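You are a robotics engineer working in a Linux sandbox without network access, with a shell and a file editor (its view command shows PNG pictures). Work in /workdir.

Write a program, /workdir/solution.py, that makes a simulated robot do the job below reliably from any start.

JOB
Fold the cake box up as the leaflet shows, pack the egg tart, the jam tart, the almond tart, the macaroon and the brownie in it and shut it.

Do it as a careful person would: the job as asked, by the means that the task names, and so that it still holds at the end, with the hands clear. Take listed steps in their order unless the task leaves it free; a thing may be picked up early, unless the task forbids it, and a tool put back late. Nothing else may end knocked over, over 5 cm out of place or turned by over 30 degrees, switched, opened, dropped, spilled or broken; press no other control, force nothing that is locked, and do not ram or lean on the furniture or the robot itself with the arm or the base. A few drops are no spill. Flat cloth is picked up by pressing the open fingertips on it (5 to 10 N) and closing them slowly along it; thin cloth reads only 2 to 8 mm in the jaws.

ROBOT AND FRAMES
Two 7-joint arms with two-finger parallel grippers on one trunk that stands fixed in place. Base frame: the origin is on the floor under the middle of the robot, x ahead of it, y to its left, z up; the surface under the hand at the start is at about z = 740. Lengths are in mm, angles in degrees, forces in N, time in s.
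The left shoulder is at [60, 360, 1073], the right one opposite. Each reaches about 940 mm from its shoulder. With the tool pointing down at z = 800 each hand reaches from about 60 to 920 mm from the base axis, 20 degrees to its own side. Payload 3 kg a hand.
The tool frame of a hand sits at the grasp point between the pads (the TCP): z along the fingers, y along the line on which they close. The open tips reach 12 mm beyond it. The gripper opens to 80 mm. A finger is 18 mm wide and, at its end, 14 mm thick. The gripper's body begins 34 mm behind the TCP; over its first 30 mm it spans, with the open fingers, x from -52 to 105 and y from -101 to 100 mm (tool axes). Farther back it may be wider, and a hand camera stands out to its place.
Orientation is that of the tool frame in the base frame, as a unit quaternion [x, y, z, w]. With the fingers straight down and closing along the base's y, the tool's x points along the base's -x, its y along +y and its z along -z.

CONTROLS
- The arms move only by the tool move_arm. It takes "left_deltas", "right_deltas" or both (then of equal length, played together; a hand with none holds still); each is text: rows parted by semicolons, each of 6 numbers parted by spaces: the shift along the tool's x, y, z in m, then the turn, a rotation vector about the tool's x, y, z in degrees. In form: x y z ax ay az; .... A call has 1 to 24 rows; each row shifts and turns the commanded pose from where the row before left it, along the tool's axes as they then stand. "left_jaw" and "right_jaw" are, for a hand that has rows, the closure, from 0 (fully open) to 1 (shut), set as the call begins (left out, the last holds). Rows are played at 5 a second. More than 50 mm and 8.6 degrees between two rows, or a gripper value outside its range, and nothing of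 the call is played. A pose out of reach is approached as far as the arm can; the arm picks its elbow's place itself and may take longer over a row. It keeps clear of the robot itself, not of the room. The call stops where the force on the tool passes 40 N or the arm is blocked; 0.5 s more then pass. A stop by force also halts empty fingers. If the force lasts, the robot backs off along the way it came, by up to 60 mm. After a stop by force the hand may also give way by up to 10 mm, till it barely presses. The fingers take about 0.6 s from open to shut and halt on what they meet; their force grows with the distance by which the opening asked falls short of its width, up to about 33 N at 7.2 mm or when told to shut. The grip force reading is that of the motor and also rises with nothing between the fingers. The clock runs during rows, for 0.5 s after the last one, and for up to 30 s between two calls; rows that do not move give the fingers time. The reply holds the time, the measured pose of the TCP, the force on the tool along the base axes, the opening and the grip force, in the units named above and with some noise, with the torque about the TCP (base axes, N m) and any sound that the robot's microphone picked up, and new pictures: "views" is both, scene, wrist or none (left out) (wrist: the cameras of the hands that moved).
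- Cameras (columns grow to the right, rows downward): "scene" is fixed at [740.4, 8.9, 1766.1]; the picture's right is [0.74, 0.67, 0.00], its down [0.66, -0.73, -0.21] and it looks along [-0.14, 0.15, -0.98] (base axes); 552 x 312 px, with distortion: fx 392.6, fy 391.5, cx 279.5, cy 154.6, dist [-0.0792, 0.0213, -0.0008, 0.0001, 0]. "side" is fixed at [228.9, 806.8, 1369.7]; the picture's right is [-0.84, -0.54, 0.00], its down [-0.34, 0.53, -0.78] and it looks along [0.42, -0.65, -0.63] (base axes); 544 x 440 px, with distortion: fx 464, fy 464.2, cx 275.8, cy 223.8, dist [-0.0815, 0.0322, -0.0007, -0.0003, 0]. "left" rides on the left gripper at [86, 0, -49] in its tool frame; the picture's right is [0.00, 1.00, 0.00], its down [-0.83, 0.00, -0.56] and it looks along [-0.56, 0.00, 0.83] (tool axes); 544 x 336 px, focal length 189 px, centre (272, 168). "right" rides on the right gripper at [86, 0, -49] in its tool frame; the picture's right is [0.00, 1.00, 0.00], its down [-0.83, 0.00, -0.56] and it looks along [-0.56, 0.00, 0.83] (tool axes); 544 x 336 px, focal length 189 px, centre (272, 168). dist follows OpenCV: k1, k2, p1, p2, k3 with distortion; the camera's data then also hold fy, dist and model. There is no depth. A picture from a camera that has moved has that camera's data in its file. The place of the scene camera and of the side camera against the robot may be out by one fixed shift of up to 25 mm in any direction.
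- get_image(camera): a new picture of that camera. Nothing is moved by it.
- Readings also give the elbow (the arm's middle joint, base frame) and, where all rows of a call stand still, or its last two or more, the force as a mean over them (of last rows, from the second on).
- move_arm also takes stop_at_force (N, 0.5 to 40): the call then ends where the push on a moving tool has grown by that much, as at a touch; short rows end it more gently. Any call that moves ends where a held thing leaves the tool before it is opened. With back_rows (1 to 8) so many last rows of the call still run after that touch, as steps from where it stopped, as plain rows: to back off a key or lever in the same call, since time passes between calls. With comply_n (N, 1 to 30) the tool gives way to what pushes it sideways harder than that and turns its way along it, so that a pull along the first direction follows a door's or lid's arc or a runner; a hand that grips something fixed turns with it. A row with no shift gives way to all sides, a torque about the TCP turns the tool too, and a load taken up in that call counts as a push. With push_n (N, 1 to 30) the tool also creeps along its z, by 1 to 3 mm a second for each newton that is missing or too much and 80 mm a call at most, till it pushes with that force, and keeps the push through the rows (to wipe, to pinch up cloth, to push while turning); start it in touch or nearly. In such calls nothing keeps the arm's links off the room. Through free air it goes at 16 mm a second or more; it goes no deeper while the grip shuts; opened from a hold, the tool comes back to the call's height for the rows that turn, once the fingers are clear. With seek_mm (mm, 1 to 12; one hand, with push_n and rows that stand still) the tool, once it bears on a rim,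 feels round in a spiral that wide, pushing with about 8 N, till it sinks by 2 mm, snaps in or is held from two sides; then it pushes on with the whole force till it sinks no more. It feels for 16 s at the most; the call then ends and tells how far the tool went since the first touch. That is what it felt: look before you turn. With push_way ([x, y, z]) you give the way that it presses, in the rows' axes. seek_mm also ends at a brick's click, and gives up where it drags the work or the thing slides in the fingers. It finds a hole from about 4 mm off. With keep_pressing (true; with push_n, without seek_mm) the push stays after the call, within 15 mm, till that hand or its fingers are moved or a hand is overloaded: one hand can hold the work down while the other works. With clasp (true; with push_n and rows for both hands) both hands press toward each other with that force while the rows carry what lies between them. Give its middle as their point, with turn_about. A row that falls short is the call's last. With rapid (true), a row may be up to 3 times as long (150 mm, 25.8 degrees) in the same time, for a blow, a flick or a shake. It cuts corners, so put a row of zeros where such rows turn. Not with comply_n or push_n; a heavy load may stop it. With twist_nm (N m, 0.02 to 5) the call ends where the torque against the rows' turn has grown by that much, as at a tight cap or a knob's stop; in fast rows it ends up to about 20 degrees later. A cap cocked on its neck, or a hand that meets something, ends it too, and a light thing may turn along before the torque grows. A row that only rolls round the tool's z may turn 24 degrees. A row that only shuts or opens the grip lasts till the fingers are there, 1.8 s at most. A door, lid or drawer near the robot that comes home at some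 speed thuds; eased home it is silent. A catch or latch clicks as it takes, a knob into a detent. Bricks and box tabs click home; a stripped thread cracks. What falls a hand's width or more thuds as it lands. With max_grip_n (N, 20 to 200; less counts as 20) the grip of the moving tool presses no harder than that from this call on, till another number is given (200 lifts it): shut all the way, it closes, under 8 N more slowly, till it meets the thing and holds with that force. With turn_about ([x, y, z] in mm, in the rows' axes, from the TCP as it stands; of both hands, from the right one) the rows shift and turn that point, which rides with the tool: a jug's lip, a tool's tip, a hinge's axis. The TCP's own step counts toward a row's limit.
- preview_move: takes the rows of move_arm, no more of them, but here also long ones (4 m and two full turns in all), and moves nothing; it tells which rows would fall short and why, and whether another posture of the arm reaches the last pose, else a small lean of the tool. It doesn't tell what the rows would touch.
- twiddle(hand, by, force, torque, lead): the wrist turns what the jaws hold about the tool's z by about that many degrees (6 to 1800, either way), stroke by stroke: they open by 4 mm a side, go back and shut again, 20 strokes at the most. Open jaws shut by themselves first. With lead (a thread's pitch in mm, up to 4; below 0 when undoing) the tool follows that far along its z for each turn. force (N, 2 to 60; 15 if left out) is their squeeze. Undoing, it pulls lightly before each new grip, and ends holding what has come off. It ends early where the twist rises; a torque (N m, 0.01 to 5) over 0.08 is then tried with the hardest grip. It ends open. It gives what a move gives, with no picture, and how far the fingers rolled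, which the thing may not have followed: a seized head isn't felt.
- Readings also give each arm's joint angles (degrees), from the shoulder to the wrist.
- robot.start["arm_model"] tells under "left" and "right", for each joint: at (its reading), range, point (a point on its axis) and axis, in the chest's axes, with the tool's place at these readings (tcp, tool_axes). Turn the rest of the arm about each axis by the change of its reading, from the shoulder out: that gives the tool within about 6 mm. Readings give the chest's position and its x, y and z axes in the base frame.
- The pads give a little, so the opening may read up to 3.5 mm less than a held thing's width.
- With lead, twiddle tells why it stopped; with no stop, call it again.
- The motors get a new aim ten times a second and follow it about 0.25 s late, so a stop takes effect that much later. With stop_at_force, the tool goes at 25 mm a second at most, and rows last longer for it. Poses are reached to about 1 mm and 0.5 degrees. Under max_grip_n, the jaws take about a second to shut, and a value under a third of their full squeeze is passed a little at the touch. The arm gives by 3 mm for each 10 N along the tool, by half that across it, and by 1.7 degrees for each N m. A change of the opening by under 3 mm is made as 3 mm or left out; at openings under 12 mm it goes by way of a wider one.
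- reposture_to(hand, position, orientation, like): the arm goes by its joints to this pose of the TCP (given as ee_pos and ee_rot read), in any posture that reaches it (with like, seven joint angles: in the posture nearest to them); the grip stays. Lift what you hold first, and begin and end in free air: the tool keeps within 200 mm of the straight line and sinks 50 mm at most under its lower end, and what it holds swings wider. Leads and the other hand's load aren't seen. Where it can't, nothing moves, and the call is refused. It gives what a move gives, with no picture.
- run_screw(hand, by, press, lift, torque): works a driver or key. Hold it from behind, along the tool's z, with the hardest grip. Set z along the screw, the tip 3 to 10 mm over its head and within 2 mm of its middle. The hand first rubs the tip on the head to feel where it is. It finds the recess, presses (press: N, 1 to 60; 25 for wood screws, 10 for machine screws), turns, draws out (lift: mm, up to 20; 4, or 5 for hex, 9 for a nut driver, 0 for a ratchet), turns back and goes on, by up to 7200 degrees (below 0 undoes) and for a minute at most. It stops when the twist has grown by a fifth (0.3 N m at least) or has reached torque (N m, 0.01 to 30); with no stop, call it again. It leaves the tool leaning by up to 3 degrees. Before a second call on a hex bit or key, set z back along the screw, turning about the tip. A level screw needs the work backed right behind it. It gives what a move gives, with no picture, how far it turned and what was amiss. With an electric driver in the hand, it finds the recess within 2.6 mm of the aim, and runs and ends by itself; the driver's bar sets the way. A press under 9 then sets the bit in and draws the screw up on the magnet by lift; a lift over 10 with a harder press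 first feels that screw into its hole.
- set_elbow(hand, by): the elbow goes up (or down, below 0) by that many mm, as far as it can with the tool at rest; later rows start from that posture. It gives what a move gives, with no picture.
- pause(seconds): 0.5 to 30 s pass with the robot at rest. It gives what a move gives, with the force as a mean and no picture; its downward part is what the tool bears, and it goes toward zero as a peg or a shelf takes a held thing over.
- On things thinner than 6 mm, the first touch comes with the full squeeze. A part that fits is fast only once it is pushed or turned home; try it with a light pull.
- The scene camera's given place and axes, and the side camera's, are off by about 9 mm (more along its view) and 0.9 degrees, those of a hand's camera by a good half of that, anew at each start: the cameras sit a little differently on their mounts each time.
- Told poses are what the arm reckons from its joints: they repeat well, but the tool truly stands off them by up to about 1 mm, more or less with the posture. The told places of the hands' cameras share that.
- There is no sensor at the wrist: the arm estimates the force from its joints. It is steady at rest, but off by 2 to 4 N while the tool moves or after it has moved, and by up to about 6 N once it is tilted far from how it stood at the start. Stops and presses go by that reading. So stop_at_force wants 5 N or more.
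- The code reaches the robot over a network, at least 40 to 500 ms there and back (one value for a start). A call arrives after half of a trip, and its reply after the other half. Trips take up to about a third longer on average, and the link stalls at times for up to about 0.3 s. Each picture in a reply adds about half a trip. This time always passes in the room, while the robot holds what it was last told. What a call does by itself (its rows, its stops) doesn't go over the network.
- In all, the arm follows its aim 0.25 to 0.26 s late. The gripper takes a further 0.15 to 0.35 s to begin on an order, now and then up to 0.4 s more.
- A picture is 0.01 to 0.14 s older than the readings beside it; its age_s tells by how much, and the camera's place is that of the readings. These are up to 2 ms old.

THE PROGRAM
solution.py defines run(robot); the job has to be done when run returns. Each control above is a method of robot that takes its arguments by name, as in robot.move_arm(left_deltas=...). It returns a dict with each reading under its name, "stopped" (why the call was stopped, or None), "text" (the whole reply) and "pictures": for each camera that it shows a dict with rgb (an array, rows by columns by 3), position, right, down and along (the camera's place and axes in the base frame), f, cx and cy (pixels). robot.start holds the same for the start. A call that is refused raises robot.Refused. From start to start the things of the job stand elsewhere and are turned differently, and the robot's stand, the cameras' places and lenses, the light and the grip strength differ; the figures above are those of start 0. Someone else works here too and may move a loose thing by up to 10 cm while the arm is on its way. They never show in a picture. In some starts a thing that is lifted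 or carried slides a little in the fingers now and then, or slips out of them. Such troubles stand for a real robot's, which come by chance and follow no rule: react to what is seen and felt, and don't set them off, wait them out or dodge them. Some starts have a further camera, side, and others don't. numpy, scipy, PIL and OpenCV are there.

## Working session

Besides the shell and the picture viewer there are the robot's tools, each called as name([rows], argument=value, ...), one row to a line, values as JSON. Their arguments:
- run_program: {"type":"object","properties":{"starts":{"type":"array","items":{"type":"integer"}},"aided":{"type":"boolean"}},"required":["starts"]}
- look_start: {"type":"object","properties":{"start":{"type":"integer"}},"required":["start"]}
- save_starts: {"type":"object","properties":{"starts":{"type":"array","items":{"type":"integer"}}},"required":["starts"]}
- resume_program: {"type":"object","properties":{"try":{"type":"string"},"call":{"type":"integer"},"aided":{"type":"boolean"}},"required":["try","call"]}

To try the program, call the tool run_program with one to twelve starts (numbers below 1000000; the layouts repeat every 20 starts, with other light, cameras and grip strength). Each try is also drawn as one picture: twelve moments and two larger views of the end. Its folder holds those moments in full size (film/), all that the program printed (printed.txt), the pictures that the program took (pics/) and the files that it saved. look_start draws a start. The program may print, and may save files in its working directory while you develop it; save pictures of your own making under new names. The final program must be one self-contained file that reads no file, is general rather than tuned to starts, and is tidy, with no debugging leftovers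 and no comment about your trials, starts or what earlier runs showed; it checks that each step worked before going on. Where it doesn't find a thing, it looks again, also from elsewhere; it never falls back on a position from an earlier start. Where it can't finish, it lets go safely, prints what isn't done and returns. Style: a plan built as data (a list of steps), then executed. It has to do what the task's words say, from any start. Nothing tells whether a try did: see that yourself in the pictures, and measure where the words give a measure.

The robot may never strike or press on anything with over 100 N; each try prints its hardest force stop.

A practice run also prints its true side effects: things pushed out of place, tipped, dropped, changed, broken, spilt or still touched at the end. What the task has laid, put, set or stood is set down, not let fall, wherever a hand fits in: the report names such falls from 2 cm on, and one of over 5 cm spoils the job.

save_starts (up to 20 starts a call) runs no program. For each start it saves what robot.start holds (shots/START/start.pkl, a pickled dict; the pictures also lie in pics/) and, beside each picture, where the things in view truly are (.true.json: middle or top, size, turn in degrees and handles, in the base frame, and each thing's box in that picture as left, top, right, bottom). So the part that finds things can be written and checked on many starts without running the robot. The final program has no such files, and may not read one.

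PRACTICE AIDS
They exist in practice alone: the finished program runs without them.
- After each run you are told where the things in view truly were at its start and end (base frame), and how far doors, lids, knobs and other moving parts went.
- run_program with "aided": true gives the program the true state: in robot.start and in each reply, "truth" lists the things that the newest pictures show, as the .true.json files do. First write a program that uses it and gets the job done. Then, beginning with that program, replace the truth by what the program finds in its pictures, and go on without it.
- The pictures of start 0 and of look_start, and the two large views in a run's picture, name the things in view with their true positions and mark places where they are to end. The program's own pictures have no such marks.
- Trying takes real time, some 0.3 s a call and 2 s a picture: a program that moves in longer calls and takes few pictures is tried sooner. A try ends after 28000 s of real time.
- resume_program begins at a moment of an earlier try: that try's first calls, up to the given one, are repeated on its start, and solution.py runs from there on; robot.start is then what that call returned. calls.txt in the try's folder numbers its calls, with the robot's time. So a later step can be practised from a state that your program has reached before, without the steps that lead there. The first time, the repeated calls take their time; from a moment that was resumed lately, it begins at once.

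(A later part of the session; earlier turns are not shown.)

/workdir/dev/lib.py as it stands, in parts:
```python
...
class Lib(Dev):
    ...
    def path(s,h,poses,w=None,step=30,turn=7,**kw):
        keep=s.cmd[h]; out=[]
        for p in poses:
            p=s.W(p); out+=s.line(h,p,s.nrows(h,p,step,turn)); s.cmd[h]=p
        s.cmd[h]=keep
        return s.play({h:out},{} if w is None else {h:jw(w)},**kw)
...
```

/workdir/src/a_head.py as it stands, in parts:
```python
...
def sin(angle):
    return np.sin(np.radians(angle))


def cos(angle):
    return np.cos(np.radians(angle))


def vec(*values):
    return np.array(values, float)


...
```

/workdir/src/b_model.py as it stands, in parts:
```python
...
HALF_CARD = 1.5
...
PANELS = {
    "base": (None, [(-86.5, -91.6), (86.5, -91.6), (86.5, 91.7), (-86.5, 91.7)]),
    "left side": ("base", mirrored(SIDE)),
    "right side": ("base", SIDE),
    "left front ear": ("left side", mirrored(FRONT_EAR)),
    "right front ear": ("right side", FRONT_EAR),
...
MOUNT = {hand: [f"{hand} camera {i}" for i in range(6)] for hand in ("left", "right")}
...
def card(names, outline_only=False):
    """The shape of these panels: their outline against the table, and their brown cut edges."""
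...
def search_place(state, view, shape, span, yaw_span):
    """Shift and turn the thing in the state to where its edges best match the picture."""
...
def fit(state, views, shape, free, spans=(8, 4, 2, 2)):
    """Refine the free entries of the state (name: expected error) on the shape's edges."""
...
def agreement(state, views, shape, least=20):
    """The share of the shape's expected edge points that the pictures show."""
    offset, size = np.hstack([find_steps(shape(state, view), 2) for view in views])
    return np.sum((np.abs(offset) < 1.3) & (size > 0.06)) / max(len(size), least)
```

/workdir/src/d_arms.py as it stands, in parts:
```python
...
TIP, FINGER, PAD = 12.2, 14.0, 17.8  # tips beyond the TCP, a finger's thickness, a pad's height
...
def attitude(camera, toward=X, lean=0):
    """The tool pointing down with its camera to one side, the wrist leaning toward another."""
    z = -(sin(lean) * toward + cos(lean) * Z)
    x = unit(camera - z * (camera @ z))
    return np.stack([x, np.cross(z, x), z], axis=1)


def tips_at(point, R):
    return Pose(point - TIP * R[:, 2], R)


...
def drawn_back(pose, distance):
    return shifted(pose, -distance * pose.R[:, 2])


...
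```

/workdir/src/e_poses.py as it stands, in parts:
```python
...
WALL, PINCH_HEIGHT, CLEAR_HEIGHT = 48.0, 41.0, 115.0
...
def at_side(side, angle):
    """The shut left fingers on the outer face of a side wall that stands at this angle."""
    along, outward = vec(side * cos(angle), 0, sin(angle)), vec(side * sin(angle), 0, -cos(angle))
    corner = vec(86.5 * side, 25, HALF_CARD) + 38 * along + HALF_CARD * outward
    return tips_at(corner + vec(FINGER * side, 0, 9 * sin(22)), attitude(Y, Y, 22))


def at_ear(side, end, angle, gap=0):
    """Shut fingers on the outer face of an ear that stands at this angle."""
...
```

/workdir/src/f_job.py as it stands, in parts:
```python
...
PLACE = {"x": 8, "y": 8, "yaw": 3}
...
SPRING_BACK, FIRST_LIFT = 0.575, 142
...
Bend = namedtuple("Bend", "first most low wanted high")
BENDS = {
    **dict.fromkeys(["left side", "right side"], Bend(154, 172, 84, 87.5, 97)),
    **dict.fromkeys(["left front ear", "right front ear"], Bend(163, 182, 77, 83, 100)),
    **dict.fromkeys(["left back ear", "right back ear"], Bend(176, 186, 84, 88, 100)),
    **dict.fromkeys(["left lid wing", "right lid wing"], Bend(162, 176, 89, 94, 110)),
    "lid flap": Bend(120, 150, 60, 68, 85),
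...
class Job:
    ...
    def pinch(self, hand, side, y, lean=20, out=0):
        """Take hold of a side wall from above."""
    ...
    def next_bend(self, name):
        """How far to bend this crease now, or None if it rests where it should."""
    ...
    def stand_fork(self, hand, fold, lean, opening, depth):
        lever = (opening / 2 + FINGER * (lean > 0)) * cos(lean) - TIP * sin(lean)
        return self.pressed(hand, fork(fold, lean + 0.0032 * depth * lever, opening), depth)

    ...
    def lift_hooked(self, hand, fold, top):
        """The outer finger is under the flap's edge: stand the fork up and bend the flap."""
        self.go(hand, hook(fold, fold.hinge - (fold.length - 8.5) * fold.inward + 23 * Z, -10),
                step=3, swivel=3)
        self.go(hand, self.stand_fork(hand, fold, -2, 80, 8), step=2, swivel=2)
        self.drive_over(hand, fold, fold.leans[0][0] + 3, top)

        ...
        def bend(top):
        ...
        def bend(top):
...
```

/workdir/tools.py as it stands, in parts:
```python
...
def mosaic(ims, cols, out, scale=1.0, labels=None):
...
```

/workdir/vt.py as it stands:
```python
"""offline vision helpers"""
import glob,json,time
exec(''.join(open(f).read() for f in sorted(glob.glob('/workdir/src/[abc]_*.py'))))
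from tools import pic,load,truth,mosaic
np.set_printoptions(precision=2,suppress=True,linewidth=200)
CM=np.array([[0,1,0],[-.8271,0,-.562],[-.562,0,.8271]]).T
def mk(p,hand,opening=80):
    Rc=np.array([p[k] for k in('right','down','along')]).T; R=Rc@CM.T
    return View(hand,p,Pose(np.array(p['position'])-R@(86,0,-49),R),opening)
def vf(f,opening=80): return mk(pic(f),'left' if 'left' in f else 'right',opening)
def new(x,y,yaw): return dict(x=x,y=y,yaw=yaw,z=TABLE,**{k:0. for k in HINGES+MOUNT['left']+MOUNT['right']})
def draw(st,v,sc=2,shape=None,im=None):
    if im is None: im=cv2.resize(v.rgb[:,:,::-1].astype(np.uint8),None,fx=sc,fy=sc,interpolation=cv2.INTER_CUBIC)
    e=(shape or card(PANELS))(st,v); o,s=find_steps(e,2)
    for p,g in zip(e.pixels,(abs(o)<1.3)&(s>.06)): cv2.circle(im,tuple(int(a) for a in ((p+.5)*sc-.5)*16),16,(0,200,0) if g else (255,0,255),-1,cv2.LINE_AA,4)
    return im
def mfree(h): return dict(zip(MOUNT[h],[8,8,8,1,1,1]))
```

View /workdir/tmp/a.png

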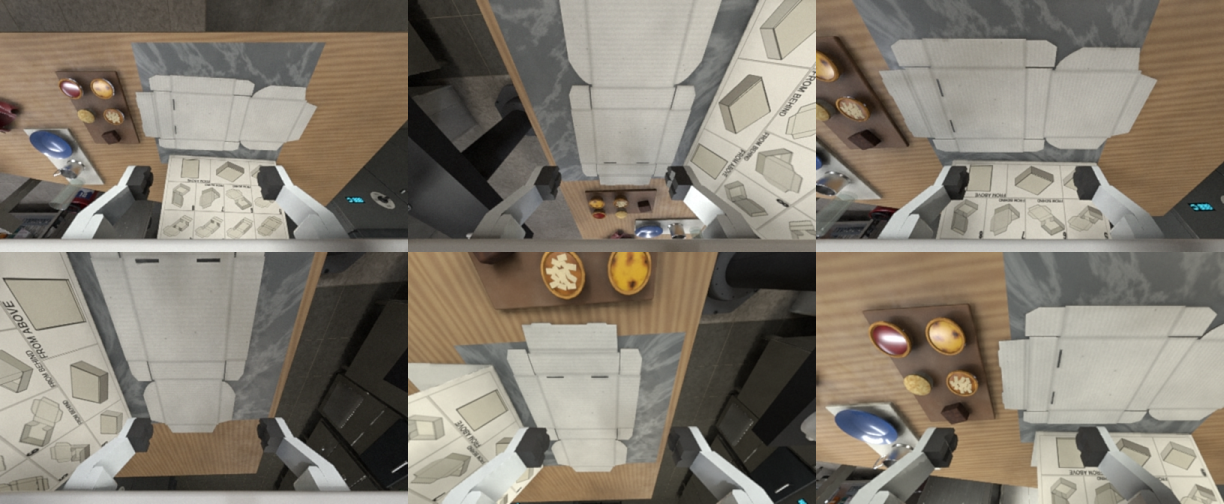

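```bash
cd /workdir && for d in 046_start3 049_start12; do ./lg $d 2 | grep -A9 'lift_hooked:8[0-9]*<fold_right' | head -9 | sed 's/ [a-z_]*:[0-9<a-z_:]* / /'| cut -c1-90; echo; done;  ./lg 049_start10 1 | grep -B3 -A6 -m1 drive_over | sed 's/ [a-z_]*:[0-9<a-z_:]* / /'| cut -c1-90
cat > tmp/t10.py <<'E'
import sys; sys.path.insert(0,'/workdir')
exec(open('/workdir/vt.py').read())
d=sys.argv[1]; fs=[f for f in sorted(glob.glob(f'/workdir/runs/{d}/pics/*.png')) if ('left' in f or 'right' in f) and '/000' not in f][:6]
V=[vf(f) for f in fs]; blank=card(PANELS,outline_only=True); PLACE={"x": 8, "y": 8, "yaw": 3}
box=new(V[0].tool.p[0]+60,V[0].tool.p[1]-60,0); search_place(box,V[0],card(PANELS),240,40); print([box[k] for k in PLACE])
fit(box,V[:1],blank,{**PLACE,**mfree('left')},(12,8,4,2)); print([box[k] for k in PLACE],agreement(box,V[:1],blank))
box=new(*[box[k] for k in PLACE])
fit(box,V[1:],blank,{**PLACE,**mfree('left'),**mfree('right')},(16,12,8,4,2,2)); print([box[k] for k in PLACE],[round(agreement(box,[v],blank),2) for v in V],np.array([box[k] for k in MOUNT['left']+MOUNT['right']]))
mosaic([draw(box,v,.8,blank) for v in V],3,'/workdir/tmp/a.png')
E
python3 tmp/t10.py 049_start11
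```

```text
 73 t152 l n6 p[85.6 53.9 25.1] F[-0.6 0.4 0.6] o80/0 
 74 t154 l n10 p[85.1 54.1 13.6] F[-0.6 1.7 19.2] o80/0 
 75 t156 l n1 p[83.9 53.9 13.5] F[4.8 1.5 22.7] o78/5 
 76 t158 l n1 p[82.6 53.9 13.5] F[7. 0.9 21.9] o74/6 
 77 t160 l n1 p[79.5 53.5 15.5] F[2.9 0.3 22.8] o74/5 
 78 t161 l n1 p[77.8 53.7 17.5] F[3. 1.1 22.2] o72/0 
 79 t162 l n1 p[76.3 53.8 20.2] F[4.2 1.3 22.3] o72/0 
 80 t163 l n1 p[75. 53.8 22.2] F[5.5 1.1 22. ] o72/0 
 81 t164 l n1 p[72.4 53.7 23.6] F[4.9 0.5 23.9] o68/0 

 85 t150 l n6 p[85.8 54.8 22.8] F[1.2 0.1 -0.8] o80/0 
 86 t153 l n10 p[84.8 54.9 13.4] F[-4.3 1.2 23.2] o80/1 
 87 t154 l n1 p[84.8 55. 13.3] F[1. 0.7 26. ] o80/11 
 88 t155 l n1 p[82.4 54.9 13.7] F[1.5 0.2 24.4] o73/9 
 89 t156 l n1 p[80.3 54.8 15.5] F[-1.4 -0.8 25.3] o74/5 
 90 t157 l n1 p[78.7 54.9 17.3] F[0.7 0.4 21.9] o73/1 
 91 t158 l n1 p[77.5 55. 19.8] F[0.3 0.2 20.7] o73/0 
 92 t159 l n1 p[76.4 55. 22.1] F[1.7 0.8 21.3] o72/0 
 93 t160 l n1 p[73.4 55. 23.7] F[0.9 1. 18. ] o68/0 

 26 t62 l n8 p[-88.1 0.4 2.8] F[-1. -1.8 0. ] o80/0 
 27 t64 l n5 p[-87.8 -0.2 0.9] F[-6.5 -0.9 18.4] o80/0 
 28 t66 l n9 p[-86.1 -0.1 12.5] F[-3.7 -0.2 15.4] o79/0 
 29 t68 l n1 p[-84.8 0.1 12.6] F[-6. -0.4 16.1] o77/2 
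 30 t69 l n1 p[-83. 0.1 13. ] F[-5.5 -1.1 15.4] o73/4 
 31 t70 l n1 p[-81.5 0.2 15.1] F[-4.8 -0.7 16.8] o72/0 
 32 t71 l n1 p[-80.5 0.2 17.5] F[-2.6 -0.4 14.8] o72/0 
 33 t72 l n1 p[-79.6 0.1 19.7] F[-3. 0.2 14.1] o72/0 
 34 t73 l n1 p[-78.2 0.2 22. ] F[-2.2 -0.4 12.4] o72/0 
 35 t75 l n1 p[-75.3 0.2 24. ] F[-2.8 0.2 15.2] o69/1 
[np.float64(727.91264271), np.float64(270.59044413000004), np.float64(-2.5)]
[np.float64(727.3956505572692), np.float64(272.2304873007392), np.float64(-3.233080910953463)] 1.0
[np.float64(726.0570414810783), np.float64(272.4861864905676), np.float64(-2.7210349523514514)] [np.float64(1.0), np.float64(0.99), np.float64(0.97), np.float64(1.0), np.float64(0.93), np.float64(0.68)] [-2.73  3.34 -7.97  0.03  0.33 -0.35 -1.28  3.48  5.3   0.32  0.41 -0.15]
```

```bash
cd /workdir && cat > ed.py <<'E'
class Src:
    def __init__(s,n): import glob; s.p=glob.glob(f'/workdir/src/{n}_*.py')[0]; s.t=open(s.p).read()
    def __enter__(s): return s
    def __exit__(s,e,*a):
        if e is None: open(s.p,'w').write(s.t)
    def rep(s,a,b,n=1):
        assert s.t.count(a)==n or (n==0 and a in s.t),(s.t.count(a),a); s.t=s.t.replace(a,b)
    def span(s,a,b,new):
        assert s.t.count(a)==1,(s.t.count(a),a); i=s.t.index(a); j=s.t.index(b,i+1); s.t=s.t[:i]+new+s.t[j:]
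E
python3 - <<'E'
from ed import Src
with Src('e') as s:
    s.rep('SIDE_LEANS = ((20, -2), (30, -2), (45, 6),','SIDE_LEANS = ((20, -2), (25, -2), (35, 2), (45, 6),')
    s.span('def at_side(','def at_ear(','''def at_side(side, angle):
    """The shut left fingers on a side wall at this angle: on its outer face, then on its edge."""
    along, outward = vec(side * cos(angle), 0, sin(angle)), vec(side * sin(angle), 0, -cos(angle))
    reach, behind = (np.interp(angle, (118, 136), each) for each in ((42, WALL), (FINGER, 0)))
    contact = vec(86.5 * side, 25, HALF_CARD) + reach * along + HALF_CARD * outward
    return tips_at(contact + vec(behind * side, 0, 9 * sin(22)), attitude(Y, Y, 22))


''')
with Src('f') as s:
    s.rep('Bend(154, 172, 84, 87.5, 97)','Bend(155, 159, 82, 85, 97)')
    s.rep('FIRST_LIFT = 0.575, 142','FIRST_LIFT = 0.575, 138')
    s.rep('''        if min(agreement(self.box, [view], blank) for view in left + right) < 0.7:''','''        if min(agreement(self.box, views, blank) for views in (left, right)) < 0.65:''')
    s.rep('def pinch(self, hand, side, y, lean=20, out=0):','def pinch(self, hand, side, y, lean=20):')
    s.rep('vec(side * (86.5 + out), y, PINCH_HEIGHT)','vec(side * 86.5, y, PINCH_HEIGHT)')
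    s.rep('drawn_back(grip, 45), opening=44)','drawn_back(grip, 45), opening=54)')
    s.rep(', out=3)',')'); s.rep(', out=2)',')')
    s.rep('''        for _ in range(4):
            top = self.next_bend(name)
            if top is None:
                return
            bend(top)
            self.bent[name] = top
        if self.next_bend(name):
''','''        for _ in range(3):
            top = self.next_bend(name)
            if top is None or top == self.bent.get(name) == BENDS[name].most:
                break
            bend(top)
            self.bent[name] = top
        if self.next_bend(name) and self.box[name] < BENDS[name].low - 5:
''')
    s.rep('''self.stand_fork(hand, fold, lean, opening, 10),
''','''self.stand_fork(hand, fold, lean, opening, 8.5),
''')
    s.rep('''        self.lift_hooked("left", fold, FIRST_LIFT)''','''        self.lift_hooked("left", fold, FIRST_LIFT)''')
    s.rep('''if self.box[name] < 60:
            raise''','''if self.box[name] < 55:
            raise''',2)
E
cat > dev/w3.py <<'E'
WATCH=('lift_hooked',); WATCHCAM=('left',)
E
./build from=049_start10:2 exp=w3
```

```text
resume 049_start10 call 55
```

resume_program(try="049_start10", call=55, aided=true)

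```text
start 10: the program ran to its end; ended at 324 s after 124 calls; force stops 0; side effects: none; picture: runs/050_start10/film.png
truly, at the start (base frame, mm): cake box middle [660.0, 58.0, 741.0], turned 0.0 degrees; egg tart middle [615.0, -188.0, 761.0], turned -90.0 degrees; cake box inside top [660.0, 60.0, 743.0], turned 0.0 degrees; jam tart middle [615.0, -272.0, 761.0], turned -86.0 degrees; almond tart middle [700.0, -188.0, 761.0], turned -82.0 degrees; macaroon middle [700.0, -272.0, 762.0], turned -78.0 degrees; brownie middle [785.0, -230.0, 761.0], turned -74.0 degrees; brown pastry board middle [700.0, -230.0, 745.0], turned -90.0 degrees; cake box back wall middle [661.0, 174.0, 741.0], turned to -0.0 degrees (shut 90.0, open 0.0); cake box left back ear middle [551.0, 175.0, 741.0], turned to 0.0 degrees (shut 90.0, open 0.0); cake box lid middle [662.0, 285.0, 741.0], turned to 0.0 degrees (shut 90.0, open 0.0); cake box right back ear middle [772.0, 173.0, 741.0], turned to 0.0 degrees (shut 90.0, open 0.0); cake box left lid wing middle [561.0, 289.0, 741.0], turned to 0.0 degrees (shut 90.0, open 0.0); red napkin middle [668.0, -627.0, 768.0], its own corners [[647.0, -597.0, 741.0], [666.0, -751.0, 741.0], [764.0, -563.0, 767.0], [682.0, -478.0, 749.0]], 21% lying open; cake box left side middle [550.0, 59.0, 741.0], turned to 0.0 degrees (shut 90.0, open 0.0); cake box right lid wing middle [763.0, 287.0, 741.0], turned to 0.0 degrees (shut 90.0, open 0.0)
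truly, at the end (base frame, mm): cake box middle [604.0, 112.0, 742.0], turned 0.0 degrees; egg tart middle [615.0, -188.0, 761.0], turned -90.0 degrees; cake box inside top [604.0, 114.0, 743.0], turned 0.0 degrees; jam tart middle [615.0, -272.0, 761.0], turned -86.0 degrees; almond tart middle [700.0, -188.0, 761.0], turned -82.0 degrees; macaroon middle [700.0, -272.0, 762.0], turned -78.0 degrees; brownie middle [785.0, -230.0, 761.0], turned -74.0 degrees; cake box lid middle [603.0, 339.0, 741.0], turned to 0.0 degrees (shut 90.0, open 0.0); cake box inner wall middle [606.0, -58.0, 742.0], turned to 0.0 degrees (shut 90.0, open 0.0); cake box wall top middle [605.0, -31.0, 742.0], turned to -0.0 degrees (shut 90.0, open 0.0); cake box lid flap middle [602.0, 445.0, 742.0], turned to 0.0 degrees (shut 90.0, open 0.0); cake box left lid wing middle [502.0, 341.0, 742.0], turned to 0.4 degrees (shut 90.0, open 0.0); cake box right lid wing middle [703.0, 343.0, 742.0], turned to 0.4 degrees (shut 90.0, open 0.0); cake box left front ear middle [514.0, -6.0, 765.0], turned to -2.2 degrees (shut 90.0, open 0.0); cake box left back ear middle [512.0, 227.0, 765.0], turned to -2.6 degrees (shut 90.0, open 0.0); cake box back wall middle [603.0, 228.0, 742.0], turned to -0.0 degrees (shut 90.0, open 0.0)
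truly, parts that move: cake box back wall turns from 90 (shut) to 0 (open) degrees: -0 at the start, -0.2 to 0.2 on the way, -0 at the end; cake box left back ear turns from 90 (shut) to 0 (open) degrees: 0 at the start, -11.6 to 0 on the way, -2.6 at the end; cake box lid turns from 90 (shut) to 0 (open) degrees: 0 at the start, 0 to 0.2 on the way, 0 at the end; cake box right back ear turns from 90 (shut) to 0 (open) degrees: 0 at the start, -12.7 to 0.1 on the way, -2.5 at the end; cake box left lid wing turns from 90 (shut) to 0 (open) degrees: 0 at the start, 0 to 0.4 on the way, 0.4 at the end; cake box left side turns from 90 (shut) to 0 (open) degrees: 0 at the start, 0 to 143.1 on the way, 81.7 at the end; cake box right lid wing turns from 90 (shut) to 0 (open) degrees: 0 at the start, 0 to 0.4 on the way, 0.4 at the end; cake box inner wall turns from 90 (shut) to 0 (open) degrees: 0 at the start, 0 to 0 on the way, 0 at the end
Could not set the right side upright: the right side springs back to 62 degrees
FAILED at step 5 call 179
```

```bash
cd /workdir && ls && wc -l src/*.py && ./lg 050_start10 2 200 | head -120
```

```text
build
dev
ed.py
kin.py
lg
log.txt
mk
mock.py
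mock2.py
pics
runs
shots
solution.py
src
start0
tmp
tools.py
vt.py
   51 src/a_head.py
  276 src/b_model.py
  100 src/c_scene.py
   98 src/d_arms.py
  107 src/e_poses.py
  680 src/f_job.py
   46 src/g_plan.py
 1358 total
STEP 2 call 55 t0 fold up the right side
 56 t111 l park:695<fold_right_side:954 n13 p[0.4 234.9 190.2] F[1.1 0.3 -0.4] o67/0 
 57 t113 r pinch:706<fold_right_side:955 n8 p[-86.7 -35.7 83.1] F[-0.2 1.3 0.5] o54/0 
 58 t115 r pinch:707<fold_right_side:955 n4 p[-86.5 -20.1 40.4] F[0.5 2.6 -1. ] o54/0 
 59 t118 r pinch:709<fold_right_side:955 n4 p[-86.5 -20.3 40.7] F[0.5 2.7 1.3] o3/44 
 60 t119 r heave:715<slide:719<fold_right_side:956 n1 p[-86.5 -20.4 41.8] F[1. 3. 0.8] o3/44 
 61 t121 r slide:722<fold_right_side:956 n7 p[-86. -20.9 41.7] F[1.4 1.7 0.3] o3/44 
 62 t125 l picture:750<look_for:763 n14 p[-45. 229.8 165.8] F[1.6 -0.2 0.5] o67/0 
 63 t125 pic left picture:751<look_for:763<look:757
LOOK est [539.8, 109.5] 0.1 LS=90 agree 0.79 cpu 0.2
 tru [539.0, 109.0, 742.0] 0.0 LB=-1 LF=-1 LS=89
 64 t129 l fold_right_side:965 n15 p[113.1 54. 111.4] F[0.4 0.1 0.1] o80/0 
 65 t131 r fold_right_side:966 n6 p[-96.8 -20. 29.7] F[-0.3 0.2 2.6] o3/44 
 66 t133 l fold_right_side:967 n5 p[112.7 53.9 41.6] F[0.7 0.8 -1.5] o80/0 
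 67 t135 l fold_right_side:968 n5 p[88.5 54.4 41.7] F[2.1 0.3 -0.8] o80/0 
 68 t136 r fold_right_side:969 n3 p[-93.1 -19.9 34.7] F[-0.3 0.3 1.1] o3/44 
 69 t138 r unpinch:726<fold_right_side:970 n1 p[-93.2 -19.8 34.7] F[0.1 0.7 1. ] o40/0 
 70 t139 r unpinch:727<fold_right_side:970 n3 p[-101.1 -40.5 90.3] F[-0.7 -0.1 0.4] o40/0 
 71 t142 r park:695<fold_right_side:971 n8 p[-0.2 -235.3 190.7] F[0.8 1.5 1.5] o40/0 
 72 t144 l lift_hooked:875<fold_right_side:972 n6 p[85.8 54. 25.7] F[0.7 -0.1 -0.8] o80/0 
[535.0, 110.0, 748.0] 0.0 tilt8 LB=-1 LS=78
 74 t147 l lift_hooked:877<fold_right_side:972 n10 p[84.6 54.1 13.7] F[-0.5 -1.6 11.3] o80/0 
[534.0, 109.0, 741.0] 0.0 LB=-1 LS=78 RS=23
 76 t149 l drive_over:865<lift_hooked:878<fold_right_side:972 n1 p[82.7 54.2 16.2] F[2. -1.2 13.2] o77/4 
[534.0, 109.0, 741.0] 0.0 LB=-1 LS=78 RS=29
 78 t150 l drive_over:865<lift_hooked:878<fold_right_side:972 n1 p[81.3 54.4 18.1] F[2. -0.3 11.3] o76/0 
[534.0, 109.0, 741.0] 0.0 LB=-1 LS=78 RS=35
 80 t152 l drive_over:865<lift_hooked:878<fold_right_side:972 n1 p[78.8 54.3 20.7] F[1.4 -1.9 11.5] o74/1 
[534.0, 109.0, 741.0] 0.0 LB=-1 LS=78 RS=43
 82 t154 l drive_over:865<lift_hooked:878<fold_right_side:972 n1 p[77.4 54.6 22.6] F[2.9 -0.7 10.9] o73/0 
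[534.0, 109.0, 741.0] 0.0 LB=-1 LS=78 RS=48
 84 t156 l drive_over:865<lift_hooked:878<fold_right_side:972 n1 p[74.8 54.4 24.4] F[1.7 -1.2 11.8] o70/1 
[534.0, 109.0, 741.0] 0.0 LB=-1 LS=78 RS=55
 86 t158 l drive_over:865<lift_hooked:878<fold_right_side:972 n1 p[72.1 54.6 26.2] F[2. -2.7 11.7] o66/0 
[534.0, 109.0, 741.0] 0.0 LB=-1 LS=78 RS=62
 88 t160 l drive_over:865<lift_hooked:878<fold_right_side:972 n1 p[68.9 54.6 27.3] F[2.2 -0.4 12. ] o63/0 
[533.0, 109.0, 741.0] 0.0 LB=-1 LS=78 RS=70
 90 t162 l drive_over:865<lift_hooked:878<fold_right_side:972 n1 p[65.6 54.7 28.6] F[3. -3.8 15.6] o58/0 
[533.0, 109.0, 741.0] 0.0 LB=-1 LS=78 RS=78
 92 t164 l drive_over:865<lift_hooked:878<fold_right_side:972 n1 p[63.4 54.6 28.8] F[2.7 -3. 14.8] o55/0 
[533.0, 109.0, 741.0] 0.0 LB=-1 LS=78 RS=83
 94 t166 l drive_over:865<lift_hooked:878<fold_right_side:972 n1 p[60. 55. 29.3] F[2.3 -1.2 15. ] o52/0 
[532.0, 110.0, 741.0] 0.0 LB=-1 LS=78 RS=89
 96 t167 l drive_over:865<lift_hooked:878<fold_right_side:972 n1 p[57.7 55. 29.2] F[0.8 -0.1 14.8] o47/0 
[532.0, 110.0, 741.0] 0.0 LB=-1 LS=78 RS=95
 98 t169 l drive_over:865<lift_hooked:878<fold_right_side:972 n1 p[56.1 54.9 29.1] F[-0.2 -2.1 15.5] o44/0 
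[533.0, 109.0, 741.0] 0.0 LB=-1 LS=78 RS=100
 100 t171 l drive_over:865<lift_hooked:878<fold_right_side:972 n1 p[54.6 54.8 28.5] F[1.2 -1. 15.7] o41/0 
[533.0, 109.0, 741.0] 0.0 LB=-1 LS=78 RS=105
 102 t173 l drive_over:865<lift_hooked:878<fold_right_side:972 n1 p[53.5 54.6 28.1] F[1.4 -3.6 16.5] o38/0 
[533.0, 109.0, 741.0] 0.0 LB=-1 LS=78 RS=109
 104 t176 l drive_over:865<lift_hooked:878<fold_right_side:972 n1 p[52.6 55. 26.9] F[3. -3. 14.9] o34/0 
[533.0, 109.0, 741.0] 0.0 LB=-1 LS=78 RS=113
 106 t177 l drive_over:865<lift_hooked:878<fold_right_side:972 n1 p[51.8 54.6 26.2] F[1.9 -3. 15.7] o31/0 
[533.0, 109.0, 741.0] 0.0 LB=-1 LS=78 RS=117
 108 t179 l drive_over:865<lift_hooked:878<fold_right_side:972 n1 p[50.7 54.7 25.2] F[3.3 -1.5 16.5] o28/0 
[533.0, 109.0, 741.0] 0.0 LB=-1 LS=78 RS=124
 110 t181 l drive_over:865<lift_hooked:878<fold_right_side:972 n1 p[50.9 54.6 25.1] F[2.7 -1.8 16.3] o28/1 
[533.0, 109.0, 741.0] 0.0 LB=-1 LS=78 RS=124
 112 t182 l drive_over:867<lift_hooked:878<fold_right_side:972 n2 p[51.2 54.7 25.4] F[2.4 -1.9 8.2] o28/2 
[533.0, 109.0, 741.0] 0.0 LB=-1 LS=78 RS=122
 114 t184 l drive_over:870<lift_hooked:878<fold_right_side:972 n1 p[53.4 54.9 27.7] F[2. -0.7 6.3] o34/0 
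[525.0, 109.0, 741.0] 0.0 LB=-1 LS=77 RS=101
 116 t186 l drive_over:870<lift_hooked:878<fold_right_side:972 n1 p[59. 55.3 30.3] F[2.5 -2.5 7.2] o47/0 
[518.0, 110.0, 741.0] 0.0 LB=-1 LS=77 RS=75
 118 t188 l drive_over:870<lift_hooked:878<fold_right_side:972 n1 p[65. 54.7 29.3] F[-1.6 0.5 8.9] o58/0 
[516.0, 109.0, 741.0] 0.0 LB=-1 LS=77 RS=72
 120 t190 l drive_over:870<lift_hooked:878<fold_right_side:972 n1 p[73.8 54.5 26.4] F[1.2 -1.2 5.9] o67/0 
[518.0, 109.0, 741.0] 0.0 LB=-1 LS=77 RS=71
 122 t193 l drive_over:871<lift_hooked:878<fold_right_side:972 n6 p[72.6 55. 104.5] F[0.2 -0.5 -0.5] o67/0 
[517.0, 109.0, 742.0] 0.0 LB=-1 LS=77 RS=71
 124 t197 l picture:750<look_for:763 n15 p[-46.3 0.2 165.5] F[-0.3 -1.2 0.1] o67/0 
 125 t197 pic left picture:751<look_for:763<look:757
LOOK est [517.0, 108.9] 0.6 LS=77 RS=72 agree 0.94 cpu 0.4
 tru [517.0, 109.0, 742.0] 0.0 LB=-1 LF=-1 LS=77 RS=71
STEP 3 call 125 t197 slide the blank back onto the table
 126 t202 l park:695<move_to_work:979 n13 p[-0.4 234.7 190.9] F[0.7 -2. -0.5] o67/0 
 127 t204 r pinch:706<move_to_work:980 n8 p[-85.9 -36. 83.1] F[1.7 0.2 -0.3] o54/0 
 128 t206 r pinch:707<move_to_work:980 n4 p[-86.3 -20.3 40.2] F[-0.2 0.3 1.3] o54/0 
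 129 t208 r pinch:709<move_to_work:980 n4 p[-86.1 -20.8 40.8] F[-0.3 0.7 3.3] o3/44 
 130 t209 r heave:715<slide:719<move_to_work:981 n1 p[-86.2 -20.6 41.7] F[-1. 0.2 0.2] o3/44 
 131 t211 r slide:722<move_to_work:981 n8 p[-86.3 -21.3 41.4] F[-1. 0.7 -0.4] o3/45 
 132 t213 r unpinch:726<move_to_work:982 n1 p[-86.4 -21.2 41.6] F[-1. 0.7 -0.2] o40/0 
 133 t214 r unpinch:727<move_to_work:982 n3 p[-86.3 -41.2 98.2] F[0.4 0.6 -0.5] o40/0 
 134 t217 r park:695<move_to_work:983 n8 p[-0.2 -235.1 190.7] F[0.8 1.4 0.4] o40/0 
 135 t220 l picture:750<look_for:763 n13 p[-44.9 0.1 165.3] F[-0.6 -1.2 0.9] o67/0 
 136 t220 pic left picture:751<look_for:763<look:757
LOOK est [595.3, 112.2] 0.3 LS=78 RS=72 agree 0.91 cpu 0.2
 tru [596.0, 113.0, 742.0] 0.0 LB=-1 LF=-1 LS=78 RS=71
STEP 4 call 136 t220 set the left side upright
 137 t225 l park:695<bend:993 n14 p[0.4 234. 189.3] F[0.6 -0.8 -0.1] o67/0 
 138 t227 r pinch:706<bend:994 n7 p[87.3 -77.1 82.4] F[1.2 2.1 -0.2] o54/0 
 139 t229 r pinch:707<bend:994<set_side_upright:1005 n4 p[87.3 -58.8 42.3] F[0.5 -0.6 1.7] o54/0 
 140 t231 r pinch:709<bend:994<set_side_upright:1005 n4 p[87.3 -58.9 42.7] F[0.7 0.5 4. ] o3/44 
 141 t232 r heave:715<bend:995<set_side_upright:1005 n2 p[87.8 -58.8 42.7] F[-3.2 -0.8 16.4] o3/44 
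 142 t235 l bend:997<set_side_upright:1005 n9 p[-120.5 29.1 87.9] F[1.2 -0.6 -0.6] o0/33 
 143 t236 l bend:998<set_side_upright:1005 n3 p[-120.7 29.8 52.4] F[0.5 -1. 0.4] o0/33 
 144 t240 l bend:999<set_side_upright:1005 n18 p[-48.8 30.1 40.4] F[-16.3 3.2 10.6] o0/32 
 145 t244 l bend:1000<set_side_upright:1005 n11 p[-111.7 30.2 120.8] F[0.5 -0.5 0. ] o0/32 
 146 t245 r unpinch:726<bend:1002<set_side_upright:1005 n1 p[90.5 -60.2 42.4] F[-0.4 0.6 0.6] o40/0 
 147 t247 r unpinch:727<bend:1002<set_side_upright:1005 n3 p[86.4 -83.9 88.9] F[0.1 2.7 0.3] o40/0 
 148 t249 r park:695<bend:1003 n7 p[0.6 -235.2 190.8] F[0.3 2.6 -0.5] o40/0 
 149 t253 l picture:750<look_for:763 n14 p[-45.4 0.2 164.9] F[-0.5 -0.2 0.3] o0/33 
 150 t253 pic left picture:751<look_for:763<bend:1004
LOOK est [598.7, 110.4] 0.2 LS=83 RS=70 agree 0.79 cpu 0.2
 tru [600.0, 110.0, 742.0] 0.0 LB=-3 LF=-2 LS=82 RS=72
STEP 5 call 150 t253 set the right side upright
 151 t257 l park:695<bend:993 n14 p[0.3 235.2 190.2] F[0.3 -0.6 -0.7] o0/33 
 152 t259 r pinch:706<bend:994 n7 p[-86.1 -77.4 81.5] F[-1. 0.7 0.7] o54/0 
 153 t261 r pinch:707<bend:994<set_side_upright:1005 n4 p[-85.4 -58.4 41. ] F[-1. 0.7 1.8] o54/0 
 154 t263 r pinch:709<bend:994<set_side_upright:1005 n4 p[-85.4 -58.8 41.1] F[-0.9 1. 1.8] o3/44 
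 155 t264 r heave:715<bend:995<set_side_upright:1005 n2 p[-84.8 -58.6 40.8] F[-4.4 -1.7 16.4] o3/44 
 156 t267 l bend:997<set_side_upright:1005 n9 p[124.4 28.9 86.6] F[0.5 -1.5 -0.4] o0/33 
 157 t269 l bend:998<set_side_upright:1005 n3 p[124.9 29.1 51.3] F[0.7 -0.3 0.5] o0/33 
 158 t273 l bend:999<set_side_upright:1005 n19 p[52. 34.9 43.6] F[17.4 6. 2.1] o0/32 
 159 t276 l bend:1000<set_side_upright:1005 n11 p[110.6 29.2 122.7] F[0.9 -2.3 -0.5] o0/33 
 160 t278 r unpinch:726<bend:1002<set_side_upright:1005 n1 p[-83.6 -57.5 40.2] F[0.6 1.4 -0.1] o40/0 
 161 t280 r unpinch:727<bend:1002<set_side_upright:1005 n3 p[-85.9 -84.1 88.2] F[1.2 1. 0.1] o40/0 
 162 t282 r park:695<bend:1003 n7 p[0.2 -235.3 191.4] F[-1.5 -0.1 -0.8] o40/0 
 163 t286 l picture:750<look_for:763 n14 p[-45.3 -0.1 164.8] F[0.1 -1.7 0.4] o0/33 
```

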